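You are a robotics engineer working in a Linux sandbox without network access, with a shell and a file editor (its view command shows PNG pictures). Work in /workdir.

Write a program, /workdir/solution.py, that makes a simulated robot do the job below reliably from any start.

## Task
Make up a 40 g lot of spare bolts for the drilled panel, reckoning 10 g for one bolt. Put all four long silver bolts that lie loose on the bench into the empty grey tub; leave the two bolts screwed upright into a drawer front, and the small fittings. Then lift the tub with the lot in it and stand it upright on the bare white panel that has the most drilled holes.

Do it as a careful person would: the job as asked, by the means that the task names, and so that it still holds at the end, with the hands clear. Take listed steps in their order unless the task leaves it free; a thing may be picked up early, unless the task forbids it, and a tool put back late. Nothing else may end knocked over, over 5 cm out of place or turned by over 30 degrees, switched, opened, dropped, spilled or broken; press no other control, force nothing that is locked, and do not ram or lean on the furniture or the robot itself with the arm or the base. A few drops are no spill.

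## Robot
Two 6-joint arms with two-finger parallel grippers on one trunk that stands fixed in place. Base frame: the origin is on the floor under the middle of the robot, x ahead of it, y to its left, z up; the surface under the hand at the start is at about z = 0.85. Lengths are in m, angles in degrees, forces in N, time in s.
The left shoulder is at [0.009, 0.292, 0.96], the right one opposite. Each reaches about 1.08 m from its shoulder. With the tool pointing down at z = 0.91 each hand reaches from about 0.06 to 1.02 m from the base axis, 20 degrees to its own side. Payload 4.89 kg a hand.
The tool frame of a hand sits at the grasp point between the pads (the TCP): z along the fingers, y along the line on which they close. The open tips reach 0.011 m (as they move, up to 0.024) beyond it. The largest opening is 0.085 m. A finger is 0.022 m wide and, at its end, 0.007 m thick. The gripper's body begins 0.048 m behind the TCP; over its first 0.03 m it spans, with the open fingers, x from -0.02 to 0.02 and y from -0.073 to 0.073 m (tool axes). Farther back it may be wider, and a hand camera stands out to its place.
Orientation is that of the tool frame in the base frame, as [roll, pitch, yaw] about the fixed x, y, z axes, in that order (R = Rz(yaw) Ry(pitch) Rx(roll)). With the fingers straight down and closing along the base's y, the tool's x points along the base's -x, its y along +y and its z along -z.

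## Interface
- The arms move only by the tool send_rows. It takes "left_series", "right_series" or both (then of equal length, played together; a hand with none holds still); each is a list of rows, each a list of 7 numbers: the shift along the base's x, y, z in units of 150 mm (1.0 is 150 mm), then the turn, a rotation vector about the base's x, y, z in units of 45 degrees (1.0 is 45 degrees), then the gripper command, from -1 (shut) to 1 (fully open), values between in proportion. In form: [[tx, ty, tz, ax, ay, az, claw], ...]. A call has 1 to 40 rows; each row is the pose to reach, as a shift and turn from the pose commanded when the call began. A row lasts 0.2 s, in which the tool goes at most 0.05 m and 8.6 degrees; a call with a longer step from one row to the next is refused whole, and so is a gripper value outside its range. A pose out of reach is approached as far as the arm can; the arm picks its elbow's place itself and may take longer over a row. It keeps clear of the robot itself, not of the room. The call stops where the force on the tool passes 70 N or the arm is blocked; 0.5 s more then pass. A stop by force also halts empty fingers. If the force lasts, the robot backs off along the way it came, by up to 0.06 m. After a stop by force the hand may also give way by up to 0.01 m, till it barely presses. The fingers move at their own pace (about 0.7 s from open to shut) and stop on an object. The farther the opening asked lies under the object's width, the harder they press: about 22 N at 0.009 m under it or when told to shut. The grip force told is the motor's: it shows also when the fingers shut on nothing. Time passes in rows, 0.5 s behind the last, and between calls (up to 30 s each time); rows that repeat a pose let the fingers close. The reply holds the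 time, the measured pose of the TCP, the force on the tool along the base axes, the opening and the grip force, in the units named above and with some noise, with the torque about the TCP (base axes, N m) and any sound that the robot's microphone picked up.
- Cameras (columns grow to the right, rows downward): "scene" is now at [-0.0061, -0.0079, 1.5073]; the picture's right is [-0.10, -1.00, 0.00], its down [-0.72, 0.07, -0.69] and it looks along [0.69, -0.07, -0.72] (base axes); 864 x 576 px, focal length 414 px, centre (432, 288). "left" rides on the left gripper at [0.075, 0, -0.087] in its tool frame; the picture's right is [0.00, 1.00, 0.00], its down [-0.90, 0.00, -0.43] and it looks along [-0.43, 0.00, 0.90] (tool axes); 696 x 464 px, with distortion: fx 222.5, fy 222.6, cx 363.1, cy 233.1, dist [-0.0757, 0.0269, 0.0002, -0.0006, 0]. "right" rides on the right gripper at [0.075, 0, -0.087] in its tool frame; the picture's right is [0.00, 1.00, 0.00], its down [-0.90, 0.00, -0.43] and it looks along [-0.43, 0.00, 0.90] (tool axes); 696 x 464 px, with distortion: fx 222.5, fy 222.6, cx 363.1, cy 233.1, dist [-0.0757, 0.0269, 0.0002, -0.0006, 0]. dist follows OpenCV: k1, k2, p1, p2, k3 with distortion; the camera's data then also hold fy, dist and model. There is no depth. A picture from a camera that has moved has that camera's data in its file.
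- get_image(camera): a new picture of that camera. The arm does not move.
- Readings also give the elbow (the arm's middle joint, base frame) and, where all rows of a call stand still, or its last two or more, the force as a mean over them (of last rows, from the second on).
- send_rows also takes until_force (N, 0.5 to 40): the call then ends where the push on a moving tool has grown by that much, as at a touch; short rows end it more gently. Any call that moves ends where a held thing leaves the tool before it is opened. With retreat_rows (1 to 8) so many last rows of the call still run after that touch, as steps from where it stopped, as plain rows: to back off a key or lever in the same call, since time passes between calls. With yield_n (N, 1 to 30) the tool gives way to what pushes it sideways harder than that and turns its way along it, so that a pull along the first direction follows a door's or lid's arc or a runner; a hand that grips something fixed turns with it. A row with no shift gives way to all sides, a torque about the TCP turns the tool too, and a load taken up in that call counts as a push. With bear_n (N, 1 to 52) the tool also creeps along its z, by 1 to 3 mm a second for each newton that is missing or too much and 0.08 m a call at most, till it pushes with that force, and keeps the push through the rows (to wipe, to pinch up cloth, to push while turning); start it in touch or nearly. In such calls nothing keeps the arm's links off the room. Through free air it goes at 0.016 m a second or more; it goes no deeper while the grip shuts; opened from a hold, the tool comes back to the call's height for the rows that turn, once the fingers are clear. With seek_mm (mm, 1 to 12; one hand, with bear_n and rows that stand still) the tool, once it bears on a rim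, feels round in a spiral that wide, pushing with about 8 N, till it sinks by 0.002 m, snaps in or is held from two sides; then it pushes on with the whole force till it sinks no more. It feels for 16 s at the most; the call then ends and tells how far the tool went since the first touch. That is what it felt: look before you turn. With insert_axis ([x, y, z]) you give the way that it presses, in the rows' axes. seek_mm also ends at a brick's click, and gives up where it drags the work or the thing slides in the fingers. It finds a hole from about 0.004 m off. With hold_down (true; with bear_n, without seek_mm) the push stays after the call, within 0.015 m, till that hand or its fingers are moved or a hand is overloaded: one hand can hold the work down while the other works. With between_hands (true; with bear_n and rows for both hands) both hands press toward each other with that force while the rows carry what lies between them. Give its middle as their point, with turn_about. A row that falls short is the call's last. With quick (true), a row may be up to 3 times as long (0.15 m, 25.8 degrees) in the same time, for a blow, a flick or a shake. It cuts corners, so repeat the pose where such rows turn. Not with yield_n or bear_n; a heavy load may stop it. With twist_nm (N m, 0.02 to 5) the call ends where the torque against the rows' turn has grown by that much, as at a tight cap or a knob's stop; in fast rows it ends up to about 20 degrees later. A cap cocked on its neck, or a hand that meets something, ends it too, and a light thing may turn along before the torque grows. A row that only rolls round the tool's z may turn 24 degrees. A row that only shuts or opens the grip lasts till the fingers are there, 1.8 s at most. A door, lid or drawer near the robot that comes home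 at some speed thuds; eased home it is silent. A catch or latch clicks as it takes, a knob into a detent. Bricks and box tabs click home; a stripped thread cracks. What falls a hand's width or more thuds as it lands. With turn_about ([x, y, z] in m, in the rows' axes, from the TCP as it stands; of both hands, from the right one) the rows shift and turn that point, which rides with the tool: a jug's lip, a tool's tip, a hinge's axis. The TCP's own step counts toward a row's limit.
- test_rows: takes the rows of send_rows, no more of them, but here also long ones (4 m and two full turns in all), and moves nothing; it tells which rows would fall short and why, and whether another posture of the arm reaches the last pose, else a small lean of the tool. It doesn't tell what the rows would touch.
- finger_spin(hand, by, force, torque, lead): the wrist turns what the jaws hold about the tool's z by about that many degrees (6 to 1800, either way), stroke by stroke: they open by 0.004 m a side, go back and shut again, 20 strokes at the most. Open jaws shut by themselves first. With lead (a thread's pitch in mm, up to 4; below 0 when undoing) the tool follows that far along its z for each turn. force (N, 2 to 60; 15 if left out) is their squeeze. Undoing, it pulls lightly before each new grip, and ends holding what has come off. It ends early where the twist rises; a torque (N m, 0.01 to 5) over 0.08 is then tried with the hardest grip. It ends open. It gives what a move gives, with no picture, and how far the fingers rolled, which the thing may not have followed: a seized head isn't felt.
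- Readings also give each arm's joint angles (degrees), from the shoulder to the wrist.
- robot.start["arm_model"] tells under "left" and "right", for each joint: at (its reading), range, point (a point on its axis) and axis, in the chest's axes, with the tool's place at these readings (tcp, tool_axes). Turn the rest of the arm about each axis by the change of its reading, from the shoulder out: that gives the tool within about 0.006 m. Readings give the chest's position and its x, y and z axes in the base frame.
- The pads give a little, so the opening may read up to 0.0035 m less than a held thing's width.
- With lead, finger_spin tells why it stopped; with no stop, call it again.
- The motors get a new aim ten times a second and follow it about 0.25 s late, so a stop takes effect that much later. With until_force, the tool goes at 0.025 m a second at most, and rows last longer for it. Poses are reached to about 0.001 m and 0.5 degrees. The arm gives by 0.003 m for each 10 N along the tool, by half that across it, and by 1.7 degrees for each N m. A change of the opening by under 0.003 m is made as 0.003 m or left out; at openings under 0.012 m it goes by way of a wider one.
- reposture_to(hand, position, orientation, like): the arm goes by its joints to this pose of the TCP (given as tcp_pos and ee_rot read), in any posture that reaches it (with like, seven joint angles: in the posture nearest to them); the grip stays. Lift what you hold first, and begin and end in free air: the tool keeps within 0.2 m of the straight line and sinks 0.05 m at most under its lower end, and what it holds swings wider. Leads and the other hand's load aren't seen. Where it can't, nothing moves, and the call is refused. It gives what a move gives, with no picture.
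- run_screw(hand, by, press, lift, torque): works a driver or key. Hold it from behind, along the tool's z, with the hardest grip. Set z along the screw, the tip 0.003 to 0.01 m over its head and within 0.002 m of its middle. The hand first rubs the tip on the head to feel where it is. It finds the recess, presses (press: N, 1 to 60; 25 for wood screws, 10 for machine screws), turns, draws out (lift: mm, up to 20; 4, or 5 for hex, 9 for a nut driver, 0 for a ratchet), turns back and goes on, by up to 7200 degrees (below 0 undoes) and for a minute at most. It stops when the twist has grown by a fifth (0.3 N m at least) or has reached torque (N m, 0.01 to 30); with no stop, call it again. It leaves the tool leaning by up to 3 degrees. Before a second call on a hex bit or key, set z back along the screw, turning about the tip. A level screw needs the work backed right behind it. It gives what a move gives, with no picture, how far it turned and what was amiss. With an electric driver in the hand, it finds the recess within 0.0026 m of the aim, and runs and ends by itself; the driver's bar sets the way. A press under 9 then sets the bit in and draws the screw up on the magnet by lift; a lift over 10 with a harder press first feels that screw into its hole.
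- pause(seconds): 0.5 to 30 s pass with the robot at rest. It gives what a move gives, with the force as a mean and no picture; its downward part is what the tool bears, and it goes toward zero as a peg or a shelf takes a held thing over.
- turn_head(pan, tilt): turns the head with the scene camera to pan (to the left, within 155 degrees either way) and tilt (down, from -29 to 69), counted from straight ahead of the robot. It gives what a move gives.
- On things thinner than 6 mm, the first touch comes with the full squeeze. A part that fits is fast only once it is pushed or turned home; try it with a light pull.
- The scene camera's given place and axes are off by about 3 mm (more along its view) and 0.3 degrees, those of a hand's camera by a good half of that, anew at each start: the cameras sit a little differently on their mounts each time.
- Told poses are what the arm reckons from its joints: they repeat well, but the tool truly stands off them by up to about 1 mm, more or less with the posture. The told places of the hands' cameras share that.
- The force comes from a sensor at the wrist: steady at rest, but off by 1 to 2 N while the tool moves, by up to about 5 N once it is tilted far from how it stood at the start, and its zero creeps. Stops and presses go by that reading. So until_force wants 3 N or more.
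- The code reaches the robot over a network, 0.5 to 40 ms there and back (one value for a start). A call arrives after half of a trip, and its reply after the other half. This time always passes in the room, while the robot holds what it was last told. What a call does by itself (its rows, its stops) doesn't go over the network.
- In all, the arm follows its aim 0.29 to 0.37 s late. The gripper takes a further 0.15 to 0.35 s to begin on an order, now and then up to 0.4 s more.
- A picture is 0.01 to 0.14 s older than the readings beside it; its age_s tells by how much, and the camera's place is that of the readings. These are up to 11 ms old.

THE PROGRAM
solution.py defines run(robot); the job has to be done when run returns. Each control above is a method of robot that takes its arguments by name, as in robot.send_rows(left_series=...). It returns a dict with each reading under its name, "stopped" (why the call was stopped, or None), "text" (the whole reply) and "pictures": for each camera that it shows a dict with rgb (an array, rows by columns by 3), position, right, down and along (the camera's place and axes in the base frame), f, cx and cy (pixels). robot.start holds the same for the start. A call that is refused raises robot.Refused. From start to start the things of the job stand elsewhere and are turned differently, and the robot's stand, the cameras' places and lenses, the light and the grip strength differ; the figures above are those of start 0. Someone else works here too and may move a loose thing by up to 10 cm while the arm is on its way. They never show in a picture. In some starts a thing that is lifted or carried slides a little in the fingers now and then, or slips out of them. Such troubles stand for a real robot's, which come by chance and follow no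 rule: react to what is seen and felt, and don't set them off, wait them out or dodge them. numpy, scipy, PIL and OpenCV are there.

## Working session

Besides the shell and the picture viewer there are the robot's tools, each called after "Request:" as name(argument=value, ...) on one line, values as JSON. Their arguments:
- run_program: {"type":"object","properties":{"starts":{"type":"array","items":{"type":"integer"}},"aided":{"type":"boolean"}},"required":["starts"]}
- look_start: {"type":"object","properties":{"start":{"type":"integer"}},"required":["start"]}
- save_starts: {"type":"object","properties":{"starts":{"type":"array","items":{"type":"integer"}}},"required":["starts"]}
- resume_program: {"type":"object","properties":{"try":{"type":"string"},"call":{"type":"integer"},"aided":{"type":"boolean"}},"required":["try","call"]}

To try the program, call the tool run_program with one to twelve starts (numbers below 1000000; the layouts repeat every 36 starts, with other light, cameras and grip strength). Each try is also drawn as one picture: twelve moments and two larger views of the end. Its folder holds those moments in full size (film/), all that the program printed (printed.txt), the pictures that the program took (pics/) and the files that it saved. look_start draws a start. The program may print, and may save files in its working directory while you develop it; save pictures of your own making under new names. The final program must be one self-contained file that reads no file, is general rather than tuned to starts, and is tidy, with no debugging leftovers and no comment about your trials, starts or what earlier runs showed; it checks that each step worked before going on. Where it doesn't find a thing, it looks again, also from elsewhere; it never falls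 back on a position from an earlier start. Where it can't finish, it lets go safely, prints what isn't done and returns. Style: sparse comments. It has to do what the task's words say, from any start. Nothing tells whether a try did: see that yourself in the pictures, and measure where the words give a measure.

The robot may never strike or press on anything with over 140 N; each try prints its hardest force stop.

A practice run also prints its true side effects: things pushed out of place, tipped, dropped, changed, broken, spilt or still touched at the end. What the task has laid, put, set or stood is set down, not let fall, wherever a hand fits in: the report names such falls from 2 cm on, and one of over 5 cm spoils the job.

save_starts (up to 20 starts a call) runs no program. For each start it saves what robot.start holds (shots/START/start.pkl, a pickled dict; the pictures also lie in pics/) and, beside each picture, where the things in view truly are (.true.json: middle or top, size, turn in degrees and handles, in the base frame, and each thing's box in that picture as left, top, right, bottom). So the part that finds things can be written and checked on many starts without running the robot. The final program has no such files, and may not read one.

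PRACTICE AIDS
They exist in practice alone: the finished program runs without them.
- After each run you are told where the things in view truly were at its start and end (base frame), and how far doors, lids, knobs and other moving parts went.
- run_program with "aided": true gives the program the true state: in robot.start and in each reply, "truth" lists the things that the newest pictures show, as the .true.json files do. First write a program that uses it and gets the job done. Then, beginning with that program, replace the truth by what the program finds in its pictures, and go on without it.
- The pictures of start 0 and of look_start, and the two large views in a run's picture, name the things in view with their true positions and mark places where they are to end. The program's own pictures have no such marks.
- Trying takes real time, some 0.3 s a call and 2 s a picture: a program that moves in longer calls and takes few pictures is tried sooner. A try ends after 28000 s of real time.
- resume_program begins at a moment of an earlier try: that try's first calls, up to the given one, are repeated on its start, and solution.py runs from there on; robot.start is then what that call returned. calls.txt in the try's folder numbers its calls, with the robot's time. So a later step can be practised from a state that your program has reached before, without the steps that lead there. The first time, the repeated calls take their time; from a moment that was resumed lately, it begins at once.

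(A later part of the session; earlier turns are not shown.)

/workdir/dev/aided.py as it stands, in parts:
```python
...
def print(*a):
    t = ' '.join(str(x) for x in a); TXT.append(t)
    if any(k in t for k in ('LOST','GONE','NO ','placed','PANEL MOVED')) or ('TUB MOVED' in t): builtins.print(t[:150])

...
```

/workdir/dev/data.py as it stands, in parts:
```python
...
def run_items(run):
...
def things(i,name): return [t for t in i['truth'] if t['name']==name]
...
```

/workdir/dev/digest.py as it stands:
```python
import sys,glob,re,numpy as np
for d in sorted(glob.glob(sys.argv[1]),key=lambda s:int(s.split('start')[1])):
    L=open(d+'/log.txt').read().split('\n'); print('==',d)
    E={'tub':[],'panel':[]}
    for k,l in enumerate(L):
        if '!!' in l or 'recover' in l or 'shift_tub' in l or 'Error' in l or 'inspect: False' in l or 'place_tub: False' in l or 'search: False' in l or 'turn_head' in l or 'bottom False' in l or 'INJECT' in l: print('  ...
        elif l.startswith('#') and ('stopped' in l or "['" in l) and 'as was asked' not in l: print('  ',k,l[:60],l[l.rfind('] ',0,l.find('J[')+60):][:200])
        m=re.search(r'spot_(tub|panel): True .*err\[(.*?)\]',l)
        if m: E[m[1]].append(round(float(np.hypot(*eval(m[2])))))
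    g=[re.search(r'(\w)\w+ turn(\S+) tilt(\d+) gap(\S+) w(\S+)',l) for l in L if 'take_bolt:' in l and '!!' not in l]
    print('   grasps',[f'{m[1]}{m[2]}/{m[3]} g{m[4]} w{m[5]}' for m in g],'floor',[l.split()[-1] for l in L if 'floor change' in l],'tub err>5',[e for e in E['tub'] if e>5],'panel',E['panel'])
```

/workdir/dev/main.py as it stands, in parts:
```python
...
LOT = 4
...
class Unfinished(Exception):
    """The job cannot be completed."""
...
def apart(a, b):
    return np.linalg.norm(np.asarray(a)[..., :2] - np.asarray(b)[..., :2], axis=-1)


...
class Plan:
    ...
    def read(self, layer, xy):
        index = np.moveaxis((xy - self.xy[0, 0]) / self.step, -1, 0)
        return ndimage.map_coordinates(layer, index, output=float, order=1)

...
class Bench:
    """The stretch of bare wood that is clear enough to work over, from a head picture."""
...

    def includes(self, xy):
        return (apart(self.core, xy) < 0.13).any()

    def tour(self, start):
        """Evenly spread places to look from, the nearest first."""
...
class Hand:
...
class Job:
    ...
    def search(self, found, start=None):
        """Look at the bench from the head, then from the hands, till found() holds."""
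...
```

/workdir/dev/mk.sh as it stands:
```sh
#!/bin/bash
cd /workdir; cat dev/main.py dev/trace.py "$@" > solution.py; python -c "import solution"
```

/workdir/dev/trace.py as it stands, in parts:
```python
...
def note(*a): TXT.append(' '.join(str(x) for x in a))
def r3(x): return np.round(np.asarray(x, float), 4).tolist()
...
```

Request:
run_program(starts=[39,44,45,46,47,48,49,50,51,52,53,54], aided=true)

```text
start 39: the program ran to its end; ended at 214 s after 115 calls; force stops 0; side effects: none; picture: runs/013_start39/film.png
truly, at the start (base frame, m): spare cam bolt middle [0.6, -0.138, 0.853], turned 180.0 degrees; glue tub middle [0.707, 0.113, 0.893], turned -134.0 degrees; spare cam bolt middle [0.588, 0.148, 0.853], turned -80.0 degrees; spare cam bolt middle [0.7, 0.222, 0.853], turned 180.0 degrees; drilled panel middle [0.739, -0.424, 0.857], turned -90.0 degrees
truly, at the end (base frame, m): spare cam bolt middle [0.74, -0.411, 0.877], turned 139.0 degrees; glue tub middle [0.736, -0.423, 0.908], turned -175.0 degrees; spare cam bolt middle [0.722, -0.424, 0.875], turned 138.0 degrees; spare cam bolt middle [0.743, -0.417, 0.872], turned 72.0 degrees; spare cam bolt middle [0.741, -0.432, 0.875], turned 142.0 degrees; drilled panel middle [0.739, -0.424, 0.857], turned -90.0 degrees
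truly, parts that move: side panel runner roller turns from 0 (shut) to 360 (open) degrees: 0 at the start, 0 to 0 on the way, 0 at the end; right bench drawer slides from 0 (shut) to 380 (open) mm: 0 at the start, 0 to 0 on the way, 0 at the end; screwdriver bit turns from 0 (shut) to 360 (open) degrees: 0 at the start, 0 to 0 on the way, 0 at the end; clutch collar turns from 0 (shut) to 315 (open) degrees: 315 at the start, 315 to 315 on the way, 315 at the end
Done: the tub with the four bolts stands on the drilled panel.

start 44: the program ran to its end; ended at 193 s after 108 calls; force stops 0; side effects: none; picture: runs/013_start44/film.png
truly, at the start (base frame, m): spare cam bolt middle [0.522, 0.397, 0.853], turned -135.0 degrees; glue tub middle [0.498, 0.519, 0.893], turned 47.0 degrees; spare cam bolt middle [0.646, 0.404, 0.853], turned -95.0 degrees; spare cam bolt middle [0.311, 0.591, 0.853], turned -35.0 degrees; spare cam bolt middle [0.338, 0.723, 0.853], turned -135.0 degrees; drilled panel middle [0.82, 0.291, 0.857], turned -99.0 degrees; drawer knob middle [0.602, 0.694, 0.871], turned -44.0 degrees; inspection sticker middle [0.642, 0.592, 0.862], turned -38.0 degrees; plain drawer front middle [0.602, 0.694, 0.856], turned -44.0 degrees; side panel runner roller middle [0.427, 0.8, 0.868], turned to 0.0 degrees (shut 0.0, open 360.0)
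truly, at the end (base frame, m): spare cam bolt middle [0.825, 0.283, 0.872], turned 21.0 degrees; glue tub middle [0.822, 0.292, 0.908], turned 23.0 degrees; spare cam bolt middle [0.836, 0.295, 0.872], turned -133.0 degrees; spare cam bolt middle [0.829, 0.301, 0.878], turned -66.0 degrees; spare cam bolt middle [0.817, 0.304, 0.881], turned -107.0 degrees; drilled panel middle [0.82, 0.291, 0.857], turned -99.0 degrees; inspection sticker middle [0.642, 0.592, 0.862], turned -38.0 degrees
truly, parts that move: side panel runner roller turns from 0 (shut) to 360 (open) degrees: 0 at the start, 0 to 0 on the way, 0 at the end; right bench drawer slides from 0 (shut) to 380 (open) mm: 0 at the start, 0 to 0 on the way, 0 at the end; screwdriver bit turns from 0 (shut) to 360 (open) degrees: 0 at the start, 0 to 0 on the way, 0 at the end; clutch collar turns from 0 (shut) to 315 (open) degrees: 315 at the start, 315 to 315 on the way, 315 at the end
Done: the tub with the four bolts stands on the drilled panel.

start 45: the program ran to its end; ended at 219 s after 118 calls; force stops 0; side effects: none; picture: runs/013_start45/film.png
truly, at the start (base frame, m): spare cam bolt middle [0.6, -0.138, 0.853], turned -180.0 degrees; glue tub middle [0.707, 0.03, 0.893], turned -48.0 degrees; spare cam bolt middle [0.692, -0.221, 0.853], turned -140.0 degrees; spare cam bolt middle [0.588, 0.148, 0.853], turned -80.0 degrees; spare cam bolt middle [0.7, 0.222, 0.853], turned -180.0 degrees; drilled panel middle [0.708, -0.412, 0.857], turned -156.0 degrees; side panel runner roller middle [0.818, 0.214, 0.868], turned to 0.0 degrees (shut 0.0, open 360.0); drawer runner middle [0.821, 0.35, 0.867], turned -91.0 degrees; runner side panel middle [0.84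, 0.35, 0.856], turned -91.0 degrees
truly, at the end (base frame, m): spare cam bolt middle [0.713, -0.402, 0.877], turned 153.0 degrees; glue tub middle [0.708, -0.411, 0.908], turned -85.0 degrees; spare cam bolt middle [0.72, -0.424, 0.876], turned -25.0 degrees; spare cam bolt middle [0.713, -0.409, 0.872], turned -108.0 degrees; spare cam bolt middle [0.699, -0.415, 0.876], turned 13.0 degrees; drilled panel middle [0.708, -0.412, 0.857], turned -156.0 degrees
truly, parts that move: side panel runner roller turns from 0 (shut) to 360 (open) degrees: 0 at the start, 0 to 0 on the way, 0 at the end; right bench drawer slides from 0 (shut) to 380 (open) mm: 0 at the start, 0 to 0 on the way, 0 at the end; screwdriver bit turns from 0 (shut) to 360 (open) degrees: 0 at the start, 0 to 0 on the way, 0 at the end
Done: the tub with the four bolts stands on the drilled panel.

start 46: the program ran to its end; ended at 214 s after 118 calls; force stops 0; side effects: none; picture: runs/013_start46/film.png
truly, at the start (base frame, m): spare cam bolt middle [0.6, -0.138, 0.853], turned -180.0 degrees; glue tub middle [0.624, -0.001, 0.893], turned 74.0 degrees; spare cam bolt middle [0.692, -0.221, 0.853], turned -140.0 degrees; spare cam bolt middle [0.588, 0.148, 0.853], turned -80.0 degrees; spare cam bolt middle [0.7, 0.222, 0.853], turned -180.0 degrees; drilled panel middle [0.697, -0.44, 0.857], turned 126.0 degrees; side panel runner roller middle [0.818, 0.214, 0.868], turned to 0.0 degrees (shut 0.0, open 360.0)
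truly, at the end (base frame, m): glue tub middle [0.696, -0.439, 0.908], turned 36.0 degrees; spare cam bolt middle [0.705, -0.446, 0.877], turned 116.0 degrees; spare cam bolt middle [0.696, -0.438, 0.876], turned 174.0 degrees; drilled panel middle [0.697, -0.44, 0.857], turned 126.0 degrees
truly, parts that move: side panel runner roller turns from 0 (shut) to 360 (open) degrees: 0 at the start, 0 to 0 on the way, 0 at the end; right bench drawer slides from 0 (shut) to 380 (open) mm: 0 at the start, 0 to 0 on the way, 0 at the end; screwdriver trigger slides from 0 (shut) to 7 (open) mm: -0 at the start, -0 to -0 on the way, -0 at the end
Done: the tub with the four bolts stands on the drilled panel.

start 47: the program ran to its end; ended at 209 s after 113 calls; force stops 0; side effects: none; picture: runs/013_start47/film.png
truly, at the start (base frame, m): spare cam bolt middle [0.6, -0.138, 0.853], turned 180.0 degrees; glue tub middle [0.693, 0.124, 0.893], turned -80.0 degrees; spare cam bolt middle [0.692, -0.221, 0.853], turned -140.0 degrees; spare cam bolt middle [0.588, 0.148, 0.853], turned -80.0 degrees; spare cam bolt middle [0.7, 0.222, 0.853], turned 180.0 degrees; drilled panel middle [0.672, -0.426, 0.857], turned 61.0 degrees
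truly, at the end (base frame, m): spare cam bolt middle [0.683, -0.427, 0.872], turned 128.0 degrees; glue tub middle [0.672, -0.424, 0.908], turned -121.0 degrees; spare cam bolt middle [0.675, -0.436, 0.878], turned 171.0 degrees; spare cam bolt middle [0.661, -0.415, 0.872], turned -74.0 degrees; spare cam bolt middle [0.679, -0.442, 0.872], turned 121.0 degrees; drilled panel middle [0.672, -0.426, 0.857], turned 61.0 degrees
truly, parts that move: side panel runner roller turns from 0 (shut) to 360 (open) degrees: 0 at the start, 0 to 0 on the way, 0 at the end; right bench drawer slides from 0 (shut) to 380 (open) mm: 0 at the start, 0 to 0 on the way, 0 at the end; screwdriver bit turns from 0 (shut) to 360 (open) degrees: 0 at the start, 0 to 0 on the way, 0 at the end; clutch collar turns from 0 (shut) to 315 (open) degrees: 315 at the start, 315 to 315 on the way, 315 at the end
Done: the tub with the four bolts stands on the drilled panel.

start 48: the program ran to its end; ended at 257 s after 126 calls; force stops 0; side effects: none; picture: runs/013_start48/film.png
truly, at the start (base frame, m): spare cam bolt middle [0.6, -0.138, 0.853], turned -180.0 degrees; glue tub middle [0.719, 0.011, 0.893], turned -98.0 degrees; spare cam bolt middle [0.692, -0.221, 0.853], turned -140.0 degrees; spare cam bolt middle [0.588, 0.148, 0.853], turned -80.0 degrees; spare cam bolt middle [0.7, 0.222, 0.853], turned -180.0 degrees; drilled panel middle [0.646, -0.408, 0.857], turned -148.0 degrees
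truly, at the end (base frame, m): spare cam bolt middle [0.642, -0.412, 0.875], turned -42.0 degrees; glue tub middle [0.648, -0.406, 0.908], turned -138.0 degrees; spare cam bolt middle [0.635, -0.427, 0.876], turned 57.0 degrees; spare cam bolt middle [0.659, -0.412, 0.872], turned 38.0 degrees; spare cam bolt middle [0.635, -0.395, 0.872], turned -25.0 degrees; drilled panel middle [0.646, -0.408, 0.857], turned -148.0 degrees
truly, parts that move: side panel runner roller turns from 0 (shut) to 360 (open) degrees: 0 at the start, 0 to 0 on the way, 0 at the end; right bench drawer slides from 0 (shut) to 380 (open) mm: 0 at the start, 0 to 0 on the way, 0 at the end; screwdriver bit turns from 0 (shut) to 360 (open) degrees: 0 at the start, 0 to 0 on the way, 0 at the end
Done: the tub with the four bolts stands on the drilled panel.

start 49: the program ran to its end; ended at 220 s after 121 calls; force stops 0; side effects: none; picture: runs/013_start49/film.png
truly, at the start (base frame, m): spare cam bolt middle [0.592, 0.327, 0.853], turned -135.0 degrees; glue tub middle [0.453, 0.496, 0.893], turned 53.0 degrees; spare cam bolt middle [0.716, 0.334, 0.853], turned -95.0 degrees; spare cam bolt middle [0.382, 0.521, 0.853], turned -35.0 degrees; spare cam bolt middle [0.409, 0.652, 0.853], turned -135.0 degrees; drilled panel middle [0.916, 0.323, 0.857], turned 128.0 degrees; side panel runner roller middle [0.497, 0.73, 0.868], turned to 0.0 degrees (shut 0.0, open 360.0); drawer knob middle [0.673, 0.624, 0.871], turned -44.0 degrees
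truly, at the end (base frame, m): spare cam bolt middle [0.92, 0.318, 0.872], turned -151.0 degrees; glue tub middle [0.915, 0.322, 0.908], turned 28.0 degrees; spare cam bolt middle [0.924, 0.33, 0.876], turned -82.0 degrees; spare cam bolt middle [0.914, 0.345, 0.872], turned -85.0 degrees; drilled panel middle [0.916, 0.323, 0.857], turned 128.0 degrees
truly, parts that move: side panel runner roller turns from 0 (shut) to 360 (open) degrees: 0 at the start, 0 to 0 on the way, 0 at the end; right bench drawer slides from 0 (shut) to 380 (open) mm: 0 at the start, 0 to 0 on the way, 0 at the end; screwdriver bit turns from 0 (shut) to 360 (open) degrees: 0 at the start, 0 to 0 on the way, 0 at the end; clutch collar turns from 0 (shut) to 315 (open) degrees: 315 at the start, 315 to 315 on the way, 315 at the end
Done: the tub with the four bolts stands on the drilled panel.

start 50: the program ran to its end; ended at 199 s after 112 calls; force stops 0; side effects: none; picture: runs/013_start50/film.png
truly, at the start (base frame, m): spare cam bolt middle [0.557, 0.362, 0.853], turned -135.0 degrees; glue tub middle [0.486, 0.472, 0.893], turned 52.0 degrees; spare cam bolt middle [0.347, 0.556, 0.853], turned -35.0 degrees; spare cam bolt middle [0.373, 0.687, 0.853], turned -135.0 degrees; drilled panel middle [0.897, 0.255, 0.857], turned -105.0 degrees
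truly, at the end (base frame, m): spare cam bolt middle [0.905, 0.248, 0.872], turned -160.0 degrees; glue tub middle [0.897, 0.257, 0.908], turned 25.0 degrees; spare cam bolt middle [0.92, 0.255, 0.876], turned 167.0 degrees; spare cam bolt middle [0.91, 0.258, 0.876], turned -81.0 degrees; spare cam bolt middle [0.895, 0.266, 0.878], turned -125.0 degrees; drilled panel middle [0.897, 0.255, 0.857], turned -105.0 degrees
truly, parts that move: side panel runner roller turns from 0 (shut) to 360 (open) degrees: 0 at the start, 0 to 0 on the way, 0 at the end; right bench drawer slides from 0 (shut) to 380 (open) mm: 0 at the start, 0 to 0 on the way, 0 at the end; screwdriver bit turns from 0 (shut) to 360 (open) degrees: 0 at the start, 0 to 0 on the way, 0 at the end; clutch collar turns from 0 (shut) to 315 (open) degrees: 315 at the start, 315 to 315 on the way, 315 at the end
Done: the tub with the four bolts stands on the drilled panel.

start 51: the program ran to its end; ended at 210 s after 121 calls; force stops 0; side effects: none; picture: runs/013_start51/film.png
truly, at the start (base frame, m): spare cam bolt middle [0.6, -0.188, 0.853], turned 180.0 degrees; glue tub middle [0.545, 0.015, 0.893], turned 162.0 degrees; spare cam bolt middle [0.692, -0.271, 0.853], turned -140.0 degrees; spare cam bolt middle [0.588, 0.098, 0.853], turned -80.0 degrees; spare cam bolt middle [0.7, 0.172, 0.853], turned 180.0 degrees; drilled panel middle [0.65, -0.387, 0.857], turned -1.0 degrees
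truly, at the end (base frame, m): spare cam bolt middle [0.649, -0.387, 0.876], turned 121.0 degrees; glue tub middle [0.647, -0.386, 0.908], turned 119.0 degrees; spare cam bolt middle [0.633, -0.405, 0.872], turned 50.0 degrees; spare cam bolt middle [0.655, -0.379, 0.872], turned -113.0 degrees; spare cam bolt middle [0.663, -0.396, 0.875], turned -39.0 degrees; drilled panel middle [0.65, -0.387, 0.857], turned -1.0 degrees
truly, parts that move: side panel runner roller turns from 0 (shut) to 360 (open) degrees: 0 at the start, 0 to 0 on the way, 0 at the end; right bench drawer slides from 0 (shut) to 380 (open) mm: 0 at the start, 0 to 0 on the way, 0 at the end; screwdriver bit turns from 0 (shut) to 360 (open) degrees: 0 at the start, 0 to 0 on the way, 0 at the end; clutch collar turns from 0 (shut) to 315 (open) degrees: 315 at the start, 315 to 315 on the way, 315 at the end
Done: the tub with the four bolts stands on the drilled panel.

start 52: the program ran to its end; ended at 235 s after 126 calls; force stops 0; side effects: none; picture: runs/013_start52/film.png
truly, at the start (base frame, m): spare cam bolt middle [0.6, -0.188, 0.853], turned 180.0 degrees; glue tub middle [0.719, 0.014, 0.893], turned -86.0 degrees; spare cam bolt middle [0.588, 0.098, 0.853], turned -80.0 degrees; spare cam bolt middle [0.7, 0.172, 0.853], turned 180.0 degrees; drilled panel middle [0.854, -0.415, 0.857], turned 112.0 degrees
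truly, at the end (base frame, m): spare cam bolt middle [0.864, -0.409, 0.876], turned 12.0 degrees; glue tub middle [0.85, -0.415, 0.908], turned -119.0 degrees; spare cam bolt middle [0.855, -0.419, 0.878], turned 169.0 degrees; spare cam bolt middle [0.853, -0.425, 0.872], turned -103.0 degrees; spare cam bolt middle [0.843, -0.405, 0.872], turned 67.0 degrees; drilled panel middle [0.854, -0.415, 0.857], turned 112.0 degrees
truly, parts that move: side panel runner roller turns from 0 (shut) to 360 (open) degrees: 0 at the start, 0 to 0 on the way, 0 at the end; right bench drawer slides from 0 (shut) to 380 (open) mm: 0 at the start, 0 to 0 on the way, 0 at the end; clutch collar turns from 0 (shut) to 315 (open) degrees: 315 at the start, 315 to 315 on the way, 315 at the end; screwdriver bit turns from 0 (shut) to 360 (open) degrees: 0 at the start, 0 to 0 on the way, 0 at the end
Done: the tub with the four bolts stands on the drilled panel.

start 53: the program ran to its end; ended at 213 s after 116 calls; force stops 0; side effects: none; picture: runs/013_start53/film.png
truly, at the start (base frame, m): spare cam bolt middle [0.6, -0.138, 0.853], turned 180.0 degrees; glue tub middle [0.595, 0.061, 0.893], turned -100.0 degrees; spare cam bolt middle [0.692, -0.221, 0.853], turned -140.0 degrees; spare cam bolt middle [0.588, 0.148, 0.853], turned -80.0 degrees; spare cam bolt middle [0.7, 0.222, 0.853], turned 180.0 degrees; drilled panel middle [0.742, -0.397, 0.857], turned 24.0 degrees; inspection sticker middle [0.823, -0.086, 0.862], turned -83.0 degrees
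truly, at the end (base frame, m): spare cam bolt middle [0.724, -0.385, 0.872], turned 142.0 degrees; glue tub middle [0.742, -0.395, 0.908], turned -140.0 degrees; spare cam bolt middle [0.736, -0.398, 0.875], turned 13.0 degrees; spare cam bolt middle [0.753, -0.398, 0.872], turned -131.0 degrees; spare cam bolt middle [0.754, -0.388, 0.876], turned -174.0 degrees; drilled panel middle [0.742, -0.397, 0.857], turned 24.0 degrees
truly, parts that move: side panel runner roller turns from 0 (shut) to 360 (open) degrees: 0 at the start, 0 to 0 on the way, 0 at the end; right bench drawer slides from 0 (shut) to 380 (open) mm: 0 at the start, 0 to 0 on the way, 0 at the end; screwdriver bit turns from 0 (shut) to 360 (open) degrees: 0 at the start, 0 to 0 on the way, 0 at the end; clutch collar turns from 0 (shut) to 315 (open) degrees: 315 at the start, 315 to 315 on the way, 315 at the end
Done: the tub with the four bolts stands on the drilled panel.

start 54: the program ran to its end; ended at 220 s after 115 calls; force stops 0; side effects: none; picture: runs/013_start54/film.png
truly, at the start (base frame, m): spare cam bolt middle [0.6, -0.188, 0.853], turned 180.0 degrees; glue tub middle [0.56, -0.007, 0.893], turned 141.0 degrees; spare cam bolt middle [0.692, -0.271, 0.853], turned -140.0 degrees; spare cam bolt middle [0.588, 0.098, 0.853], turned -80.0 degrees; spare cam bolt middle [0.7, 0.172, 0.853], turned 180.0 degrees; drilled panel middle [0.676, -0.466, 0.857], turned 84.0 degrees
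truly, at the end (base frame, m): glue tub middle [0.675, -0.466, 0.908], turned 97.0 degrees; spare cam bolt middle [0.66, -0.453, 0.872], turned -58.0 degrees; drilled panel middle [0.676, -0.466, 0.857], turned 84.0 degrees
truly, parts that move: right bench drawer slides from 0 (shut) to 380 (open) mm: 0 at the start, 0 to 0 on the way, 0 at the end; side panel runner roller turns from 0 (shut) to 360 (open) degrees: 0 at the start, 0 to 0 on the way, 0 at the end; screwdriver bit turns from 0 (shut) to 360 (open) degrees: 0 at the start, 0 to 0 on the way, 0 at the end; clutch collar turns from 0 (shut) to 315 (open) degrees: 315 at the start, 315 to 315 on the way, 315 at the end
Done: the tub with the four bolts stands on the drilled panel.
```

```bash
cd /workdir; python dev/digest.py 'runs/013_start*' | grep -v turn_head | cut -c1-200; python - <<'E'
import sys; sys.path.insert(0,'dev')
from data import *
from main import apart
# natural moves of things and slides
for r in sorted(glob.glob('runs/01[23]_start*')):
    I=run_items(r); out=[]
    for name in ('glue tub','drilled panel'):
        ps=[(k,np.array(t['centre'])) for k,i in enumerate(I) for t in things(i,name) if i['tag']!='place_tub']
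        mv=[(k,np.round(b-a,3).tolist()) for (_,a),(k,b) in zip(ps,ps[1:]) if apart(a,b)>0.004]
        if mv: out.append((name,mv))
    L=open(r+'/log.txt').read().split('\n')
    z=[re.search(r'P\[\S+ \S+ (\S+)\]',l)[1] for l in L if 'w0.07' in l and 'stopped' in l]
    print(r[5:],out,z, len({tuple(np.round(t['centre'][:2],2)) for i in I for t in things(i,'spare cam bolt') if t['centre'][2]<0.855}))
E
```

```text
== runs/013_start39
   grasps ['l180/35 g0.075 w0.006', 'l0/35 g0.061 w0.006', 'l0/35 g0.096 w0.006', 'r180/35 g0.273 w0.006'] floor ['234', '194', '313', '463'] tub err>5 [7] panel [12, 12, 3, 3, 3]
== runs/013_start44
   grasps ['l180/35 g0.070 w0.006', 'l0/35 g0.134 w0.006', 'l0/35 g0.088 w0.006', 'l0/35 g0.213 w0.006'] floor ['208', '324', '136', '170'] tub err>5 [6] panel [11, 11, 1, 1, 3]
== runs/013_start45
   grasps ['l0/35 g0.031 w0.0059', 'l180/35 g0.043 w0.0059', 'r0/35 g0.031 w0.0059', 'r180/35 g0.191 w0.0059'] floor ['154', '274', '267', '298'] tub err>5 [7] panel [10, 10, 1, 1, 1]
== runs/013_start46
   grasps ['r180/35 g0.091 w0.006', 'l0/35 g0.050 w0.006', 'r180/35 g0.178 w0.006', 'l0/35 g0.186 w0.006'] floor ['231', '110', '402', '383'] tub err>5 [6] panel [5, 5, 1, 1, 1]
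== runs/013_start47
   grasps ['l0/35 g0.051 w0.006', 'l180/35 g0.053 w0.006', 'l0/35 g0.102 w0.006', 'r180/35 g0.288 w0.006'] floor ['280', '327', '568', '425'] tub err>5 [] panel [5, 5, 3, 3, 3]
== runs/013_start48
   grasps ['l0/35 g0.051 w0.0059', 'r0/35 g0.026 w0.0059', 'r180/35 g0.171 w0.0059', 'l180/35 g0.058 w0.0059'] floor ['289', '234', '205', '326'] tub err>5 [] panel [2, 2, 1, 2, 2, 3, 3, 3]
== runs/013_start49
   43    shift_tub: True [0.5602, 0.4406]
   grasps ['l180/35 g0.063 w0.006', 'l180/25 g0.131 w0.006', 'l0/35 g0.086 w0.006', 'l0/35 g0.215 w0.006'] floor ['560', '90', '227', '213', '109'] tub err>5 [] panel [6, 7, 7, 2, 2, 2]
== runs/013_start50
   grasps ['l180/35 g0.084 w0.006', 'l0/35 g0.054 w0.006', 'l0/35 g0.169 w0.006', 'l0/35 g0.193 w0.006'] floor ['377', '292', '507', '306'] tub err>5 [] panel [5, 5, 1, 3, 1]
== runs/013_start51
   grasps ['l0/35 g0.039 w0.0059', 'r0/35 g0.047 w0.0059', 'l0/35 g0.158 w0.0059', 'r180/35 g0.270 w0.0059'] floor ['350', '535', '243', '309'] tub err>5 [6] panel [10, 10, 1, 1, 1]
== runs/013_start52
   grasps ['l180/35 g0.099 w0.0059', 'l0/35 g0.114 w0.0059', 'r0/35 g0.060 w0.0059', 'r180/35 g0.224 w0.0059'] floor ['256', '232', '106', '194'] tub err>5 [] panel [6, 6, 2, 3, 3]
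== runs/013_start53
   grasps ['l0/35 g0.006 w0.0061', 'l0/35 g0.137 w0.0061', 'r0/35 g0.048 w0.0061', 'r180/35 g0.247 w0.0061'] floor ['496', '349', '603', '433'] tub err>5 [7] panel [8, 9, 2, 2, 2]
== runs/013_start54
   grasps ['l0/35 g0.041 w0.0061', 'r0/35 g0.030 w0.0061', 'l0/35 g0.173 w0.0061', 'r180/35 g0.245 w0.0061'] floor ['164', '386', '738', '305'] tub err>5 [] panel [9, 9, 1, 1, 1]
012_start16 [] ['0.9334'] 4
012_start17 [] ['0.9312'] 4
012_start18 [] ['0.9296'] 4
012_start19 [] ['0.9305'] 4
012_start36 [] ['0.9308'] 4
012_start37 [] ['0.9302'] 4
012_start38 [] ['0.9299'] 4
012_start39 [] ['0.9312'] 4
012_start40 [] ['0.9303'] 4
012_start41 [('glue tub', [(1, [-0.012, 0.038, 0.0]), (2, [-0.013, 0.045, 0.0])])] ['0.9309'] 4
012_start42 [('glue tub', [(49, [0.075, 0.131, 0.0])])] ['0.915', '0.9306'] 4
012_start43 [] ['0.9349'] 4
013_start39 [] ['0.9304'] 4
013_start44 [] ['0.9311'] 4
013_start45 [] ['0.9308'] 4
013_start46 [] ['0.9302'] 4
013_start47 [] ['0.9301'] 4
013_start48 [] ['0.9332'] 4
013_start49 [('glue tub', [(6, [0.108, -0.056, 0.0])])] ['0.916', '0.9319'] 4
013_start50 [] ['0.9295'] 4
013_start51 [] ['0.9276'] 4
013_start52 [] ['0.9299'] 4
013_start53 [] ['0.9309'] 4
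013_start54 [] ['0.9301'] 4
```

```bash
cd /workdir && cat > dev/tilt.py <<'E'

# ======== dev: skip the bolts; force the leaning carry or a relay
_init = Job.__init__
def init(s, robot):
    _init(s, robot); s.sure = LOT
    relay = robot.start['head pan, tilt'][0] in (-3.4, -11.7)
    for h in s.hands:
        def reaches(position, yaw=None, tilt=0, h=h):
            planning = sys._getframe(1).f_code.co_name == 'plan_carry'
            if planning and relay and apart(position, h.base) > 0.72: return False
            if planning and not relay and tilt == 0: return False
            return Hand.reaches(h, position, yaw, tilt)
        h.reaches = reaches
Job.__init__ = init
E
dev/mk.sh dev/tilt.py
```

```text
(no output)
```

Request:
run_program(starts=[2,3,7,13], aided=true)

```text
start 2: the program ran to its end; ended at 120 s after 58 calls; force stops 0; side effects: none; picture: runs/014_start2/film.png
truly, at the start (base frame, m): spare cam bolt middle [0.6, -0.188, 0.853], turned 180.0 degrees; glue tub middle [0.554, 0.175, 0.893], turned -104.0 degrees; spare cam bolt middle [0.692, -0.271, 0.853], turned -140.0 degrees; spare cam bolt middle [0.588, 0.098, 0.853], turned -80.0 degrees; spare cam bolt middle [0.7, 0.172, 0.853], turned 180.0 degrees; drilled panel middle [0.695, -0.397, 0.857], turned -168.0 degrees
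truly, at the end (base frame, m): spare cam bolt middle [0.6, -0.188, 0.853], turned 180.0 degrees; glue tub middle [0.695, -0.396, 0.908], turned -156.0 degrees; spare cam bolt middle [0.692, -0.271, 0.853], turned -140.0 degrees; spare cam bolt middle [0.588, 0.098, 0.853], turned -80.0 degrees; spare cam bolt middle [0.7, 0.172, 0.853], turned 180.0 degrees; drilled panel middle [0.695, -0.397, 0.857], turned -168.0 degrees
truly, parts that move: side panel runner roller turns from 0 (shut) to 360 (open) degrees: 0 at the start, 0 to 0 on the way, 0 at the end; right bench drawer slides from 0 (shut) to 380 (open) mm: 0 at the start, 0 to 0 on the way, 0 at the end; screwdriver bit turns from 0 (shut) to 360 (open) degrees: 0 at the start, 0 to 0 on the way, 0 at the end
Done: the tub with the four bolts stands on the drilled panel.

start 3: the program ran to its end; ended at 115 s after 55 calls; force stops 0; side effects: none; picture: runs/014_start3/film.png
truly, at the start (base frame, m): spare cam bolt middle [0.6, -0.138, 0.853], turned 180.0 degrees; glue tub middle [0.707, 0.113, 0.893], turned -134.0 degrees; spare cam bolt middle [0.692, -0.221, 0.853], turned -140.0 degrees; spare cam bolt middle [0.588, 0.148, 0.853], turned -80.0 degrees; spare cam bolt middle [0.7, 0.222, 0.853], turned 180.0 degrees; drilled panel middle [0.739, -0.424, 0.857], turned -90.0 degrees
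truly, at the end (base frame, m): spare cam bolt middle [0.6, -0.138, 0.853], turned 180.0 degrees; glue tub middle [0.739, -0.424, 0.908], turned -176.0 degrees; spare cam bolt middle [0.692, -0.221, 0.853], turned -140.0 degrees; spare cam bolt middle [0.588, 0.148, 0.853], turned -80.0 degrees; spare cam bolt middle [0.7, 0.222, 0.853], turned 180.0 degrees; drilled panel middle [0.739, -0.424, 0.857], turned -90.0 degrees
truly, parts that move: side panel runner roller turns from 0 (shut) to 360 (open) degrees: 0 at the start, 0 to 0 on the way, 0 at the end; right bench drawer slides from 0 (shut) to 380 (open) mm: 0 at the start, 0 to 0 on the way, 0 at the end; screwdriver bit turns from 0 (shut) to 360 (open) degrees: 0 at the start, 0 to 0 on the way, 0 at the end
Done: the tub with the four bolts stands on the drilled panel.

start 7: the program ran to its end; ended at 68 s after 33 calls; force stops 0; side effects: none; picture: runs/014_start7/film.png
truly, at the start (base frame, m): spare cam bolt middle [0.6, -0.138, 0.853], turned 180.0 degrees; glue tub middle [0.709, 0.124, 0.893], turned -74.0 degrees; spare cam bolt middle [0.692, -0.221, 0.853], turned -140.0 degrees; spare cam bolt middle [0.588, 0.148, 0.853], turned -80.0 degrees; spare cam bolt middle [0.7, 0.222, 0.853], turned 180.0 degrees; drilled panel middle [0.639, -0.438, 0.857], turned 107.0 degrees; side panel runner roller middle [0.818, 0.214, 0.868], turned to 0.0 degrees (shut 0.0, open 360.0); drawer runner middle [0.821, 0.35, 0.867], turned -91.0 degrees
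truly, at the end (base frame, m): spare cam bolt middle [0.6, -0.138, 0.853], turned 180.0 degrees; glue tub middle [0.637, -0.44, 0.908], turned -118.0 degrees; spare cam bolt middle [0.588, 0.148, 0.853], turned -80.0 degrees; spare cam bolt middle [0.7, 0.222, 0.853], turned 180.0 degrees; drilled panel middle [0.639, -0.438, 0.857], turned 107.0 degrees
truly, parts that move: side panel runner roller turns from 0 (shut) to 360 (open) degrees: 0 at the start, 0 to 0 on the way, 0 at the end; right bench drawer slides from 0 (shut) to 380 (open) mm: 0 at the start, 0 to 0 on the way, 0 at the end; screwdriver bit turns from 0 (shut) to 360 (open) degrees: 0 at the start, 0 to 0 on the way, 0 at the end; clutch collar turns from 0 (shut) to 315 (open) degrees: 315 at the start, 315 to 315 on the way, 315 at the end
Done: the tub with the four bolts stands on the drilled panel.

start 13: the program ran to its end; ended at 65 s after 33 calls; force stops 0; side effects: none; picture: runs/014_start13/film.png
truly, at the start (base frame, m): spare cam bolt middle [0.592, 0.327, 0.853], turned -135.0 degrees; glue tub middle [0.453, 0.496, 0.893], turned 53.0 degrees; spare cam bolt middle [0.716, 0.334, 0.853], turned -95.0 degrees; spare cam bolt middle [0.382, 0.521, 0.853], turned -35.0 degrees; spare cam bolt middle [0.409, 0.652, 0.853], turned -135.0 degrees; drilled panel middle [0.916, 0.323, 0.857], turned 128.0 degrees; side panel runner roller middle [0.497, 0.73, 0.868], turned to 0.0 degrees (shut 0.0, open 360.0); drawer knob middle [0.673, 0.624, 0.871], turned -44.0 degrees; inspection sticker middle [0.713, 0.522, 0.862], turned -38.0 degrees
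truly, at the end (base frame, m): spare cam bolt middle [0.592, 0.327, 0.853], turned -135.0 degrees; glue tub middle [0.916, 0.322, 0.908], turned 35.0 degrees; spare cam bolt middle [0.716, 0.334, 0.853], turned -95.0 degrees; spare cam bolt middle [0.382, 0.521, 0.853], turned -35.0 degrees; spare cam bolt middle [0.409, 0.652, 0.853], turned -135.0 degrees; drilled panel middle [0.916, 0.323, 0.857], turned 128.0 degrees
truly, parts that move: side panel runner roller turns from 0 (shut) to 360 (open) degrees: 0 at the start, 0 to 0 on the way, 0 at the end; right bench drawer slides from 0 (shut) to 380 (open) mm: 0 at the start, 0 to 0 on the way, 0 at the end; screwdriver bit turns from 0 (shut) to 360 (open) degrees: 0 at the start, 0 to 0 on the way, 0 at the end
Done: the tub with the four bolts stands on the drilled panel.
```

```bash
cd /workdir && python dev/digest.py 'runs/014_start*' | cut -c1-200; tail -n 28 runs/014_start7/log.txt | cut -c1-170
```

```text
== runs/014_start2
   59    shift_tub: True [0.577, -0.018]
   60    place_tub: False
   grasps [] floor ['336'] tub err>5 [] panel [6, 5, 1, 6, 6, 1, 3, 1]
== runs/014_start3
   52    shift_tub: True [0.6195, 0.019]
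   53    place_tub: False
   grasps [] floor ['567'] tub err>5 [] panel [4, 4, 3, 4, 4, 3, 3, 3]
== runs/014_start7
   grasps [] floor [] tub err>5 [] panel [4, 4, 4, 4, 4]
== runs/014_start13
   grasps [] floor [] tub err>5 [] panel [7, 7, 3, 3, 3]
#15 picture right look_over
   spot_tub: False [0.7088, 0.1244] 0.85 err[-0.2, 0.4] yaw-74.0 tilt0
   spot_panel: True [0.6405, -0.4412] a108 h7 err[1.5, -3.2] yaw107.0 tilt0
#16 39.7 right n20  P[0.7088, 0.1246, 0.9905] R[-179.8, 24.9, -148.7] F[0.4, -0.3, 0.4] w0.0851 J[30.9, 39.5, 0.0, 68.2, 132.7, 90.1, -0.3]  
#17 picture right centre_over_tub
   spot_tub: True [0.7109, 0.1241] 0.85 err[1.9, 0.1] yaw-74.0 tilt0
#18 40.8 right n1  P[0.711, 0.1243, 0.9905] R[-179.9, 25.0, -148.8] F[0.2, -0.3, 0.4] w0.0851 J[30.8, 39.7, 0.0, 68.0, 132.7, 89.9, -0.4]  
#19 picture right centre_over_tub
   spot_tub: True [0.7109, 0.1243] 0.85 err[1.9, 0.3] yaw-74.0 tilt0
#20 44.8 right n2 5 P[0.7112, 0.124, 0.9147] R[-179.9, 25.0, -148.8] F[0.2, -0.1, 0.7] w0.0851 J[30.8, 43.8, 0.0, 72.7, 141.5, 89.9, -0.4]  
#21 46.4 right n2  P[0.7112, 0.1239, 0.9147] R[179.8, 25.4, -148.9] F[0.1, 0.1, 0.9] w0.0739 J[30.7, 43.7, 0.0, 73.2, 142.2, 89.6, -0.4]  
#22 47.6 right n3  P[0.7112, 0.124, 0.9567] R[-179.9, 25.0, -148.8] F[0.5, 0.2, -0.6] w0.0739 J[30.8, 41.3, 0.0, 70.5, 136.8, 89.9, -0.4]  
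#23 52.3 right n20  P[0.6626, -0.2662, 0.9569] R[-179.9, 25.2, 179.9] F[-0.3, 0.6, -0.1] w0.0736 J[2.3, 14.2, 0.0, 113.3, 152.7, 91.1, 2.2]  
#24 54.7 right n9  P[0.6395, -0.4412, 0.957] R[179.8, 25.1, 165.1] F[-0.8, 0.5, 0.0] w0.0736 J[-15.7, 8.9, 0.0, 120.1, 154.1, 89.5, -0.8]  
#25 picture right place_tub
   spot_panel: True [0.6405, -0.4412] a108 h4 err[1.5, -3.2] yaw107.0 tilt0
#26 57.7 right n1 4 P[0.64, -0.4413, 0.9281] R[179.9, 25.1, 165.2] F[-0.3, 0.3, 0.9] w0.0736 J[-15.7, 11.9, 0.0, 121.8, 158.8, 89.5, -0.7] stopped in row 1 (right hand): 
#27 59.1 right n2  P[0.6399, -0.4413, 0.9281] R[179.9, 25.1, 165.2] F[-0.1, 0.2, 0.1] w0.0851 J[-15.7, 11.9, 0.0, 121.8, 158.9, 89.5, -0.7]  
#28 60.5 right n4  P[0.6398, -0.4413, 0.9946] R[-179.6, 25.0, 165.4] F[0.2, 0.6, -0.2] w0.0851 J[-15.4, 5.6, 0.0, 117.0, 147.6, 90.1, -0.7]  
#29 61.6 right n2  P[0.6115, -0.4331, 1.0292] R[179.8, 25.1, 165.1] F[0.1, 0.1, -0.1] w0.0851 J[-15.6, -1.0, 0.0, 118.1, 142.2, 89.5, -0.7]  
#30 picture right place_tub
   spot_tub: True [0.6386, -0.4407] 0.865 err[1.6, -0.7] yaw-118.0 tilt0
   spot_panel: True [0.6405, -0.4412] a108 h3 err[1.5, -3.2] yaw107.0 tilt0
   place_tub: True
#31 64.1 left n4  P[0.4089, 0.4198, 1.2] R[179.6, 0.1, -179.9] F[0.7, 0.3, -0.1] w0.0851 J[-22.3, -22.2, 0.0, 99.2, 77.3, 90.3, -22.2]  
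#32 65.5 right n4  P[0.6107, -0.4328, 1.0606] R[179.9, 0.1, 165.1] F[-0.2, 0.0, 0.2] w0.0851 J[-15.5, 6.8, 0.0, 94.9, 101.8, 89.9, -0.6]  
#33 67.6 right n7  P[0.4104, -0.4208, 1.199] R[-180.0, 0.1, -179.9] F[-0.3, -0.4, -0.1] w0.0851 J[-22.6, -22.0, 0.0, 99.2, 77.3, 90.0, -22.7]  
cpu 16.93391971
```

```bash
cd /workdir && awk 'length>120{print FILENAME": "FNR": "length}' dev/main.py; python -m pyflakes dev/main.py 2>&1 | head; python - <<'E'
import ast,re
s=open('dev/main.py').read(); t=ast.parse(s)
names=[n.name for n in ast.walk(t) if isinstance(n,(ast.FunctionDef,ast.ClassDef))]+[x.id for n in t.body if isinstance(n,ast.Assign) for tg in n.targets for x in ast.walk(tg) if isinstance(x,ast.Name)]
print('unused:',[n for n in names if len(re.findall(r'\b'+n+r'\b',s))<2])
E
grep -n '#' dev/main.py; sed -n '/^class Job/,/# -- the tub/p' dev/main.py | sed -n '40,100p'
```

```text
python3.13: No module named pyflakes
unused: ['run']
22:TIP = 0.024  # shut fingertips beyond the TCP
29:RELEASE_DEPTH = 0.019  # TCP under the rim; any deeper and the finger links meet it
42:# ---------------------------------------------------------------- geometry
102:# ---------------------------------------------------------------- pictures
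222:# ---------------------------------------------------------------- finding the tub
297:# ---------------------------------------------------------------- finding the bolts
309:    chequer = 255 * (np.indices(plan.seen.shape).sum(0) % 2)  # leaves a median as it is
398:# ---------------------------------------------------------------- finding the panel
466:# ---------------------------------------------------------------- the open part of the bench
498:# ---------------------------------------------------------------- the arms
506:        self.taken = None  # where the load was gripped, and the height it is carried at
654:# ---------------------------------------------------------------- the job
664:        self.sure = self.likely = 0  # bolts known to be in the tub by two signs, and by one
665:        self.uncovered = False  # whether the tub has been moved off a bolt that it might hide
667:    # -- looking
782:    # -- the bolts
881:    # -- the tub
960:    # -- the order of work
        if found and (self.tub is None or apart(found[0], self.tub) > 0.015
                      or view.grain(found[0], found[1] + TUB_H) < 0.001):
            self.tub, self.foot = found
        if self.tub is not None:
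            view.hide_tub(self.tub, self.foot)
        return found is not None

    def spot_panel(self, view, anywhere=False):
        found = find_panel(view, None if anywhere else self.panel)
        if found is None or found.holes < (4 if anywhere else 2):
            return False
        self.panel = found
        return True

    def spot_bolts(self, view, near=None):
        """Update the list of loose bolts, and return those that this view shows."""
        shown = []
        for seen in find_bolts(view, self.within_reach, near):
            known = next((bolt for bolt in self.bolts if apart(bolt.xy, seen.xy) < 0.02), seen)
            turned = wrap(2 * (seen.angle - known.angle)) / 2
            expected = known is not seen and abs(turned) < 25
            if not expected and seen.doubt > 1.15 - 0.15 * len(self.failures_at(seen.xy)):
                continue
            if known is seen:
                self.bolts.append(seen)
            elif seen.grain < 1.5 * known.grain:
                known.xy, known.angle, known.grain = seen.xy, known.angle + turned, seen.grain
            known.doubt = min(known.doubt, seen.doubt)
            shown.append(known)
        return shown

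    def search(self, found, start=None):
        """Look at the bench from the head, then from the hands, till found() holds."""
        for hand in self.hands:
            hand.park()
        for turn in (0, 35, -35):
            if turn:
                self.robot.turn_head(pan=self.gaze[0] + turn, tilt=45)
            view = self.head_view()
            if turn:
                self.robot.turn_head(pan=self.gaze[0], tilt=self.gaze[1])
            tub_shown = self.spot_tub(view, anywhere=True)
            self.spot_panel(view, anywhere=True)
            if not turn or tub_shown:
                self.bench = Bench(view, self.tub, self.panel)
            self.spot_bolts(view)
            if found():
                return True
        start = 0.65 * unit(self.gaze[0]) if start is None else start
        for xy in self.bench.tour(start):
            view = self.look_over(xy)
            self.spot_tub(view)
            if self.panel is None:
                self.spot_panel(view, anywhere=True)
            self.spot_bolts(view)
            if found():
                return True
        return False

    def centre_over_tub(self, hand, height, twist, tilt=0, ahead=0):
        """Bring the hand over the tub by its own camera, and return the last view."""
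```

```bash
cd /workdir && python - <<'E'
s=open('dev/main.py').read()
def rep(a,b):
    global s
    assert s.count(a)==1,(s.count(a),a); s=s.replace(a,b)
rep('''            if not turn or tub_shown:
                self.bench = Bench(view, self.tub, self.panel)
''','''            if not turn:
                self.bench = Bench(view, self.tub, self.panel)
            elif tub_shown:
                self.bench.extend(Bench(view, self.tub, self.panel))
''')
rep('''    def includes(self, xy):
''','''    def extend(self, other):
        self.core = np.vstack([self.core, other.core])

    def includes(self, xy):
''')
open('dev/main.py','w').write(s)
E
cat > dev/tour.py <<'E'

# ======== dev: only a complete tour
def _do(s):
    s.search(lambda: s.tub is not None); s.search(lambda: False, s.tub)
    note('TOUR', np.round(s.bench.tour(s.tub), 2).tolist()); note('BOLTS', [(r3(b.xy), round(float(b.doubt), 2)) for b in s.bolts])
    print('TOUR', len(s.bench.tour(s.tub)), 'BOLTS', [(np.round(b.xy, 2).tolist(), round(float(b.doubt), 2)) for b in s.bolts])
    raise Unfinished('dev tour only')
Job.do = _do
E
dev/mk.sh dev/tour.py
```

```text
(no output)
```

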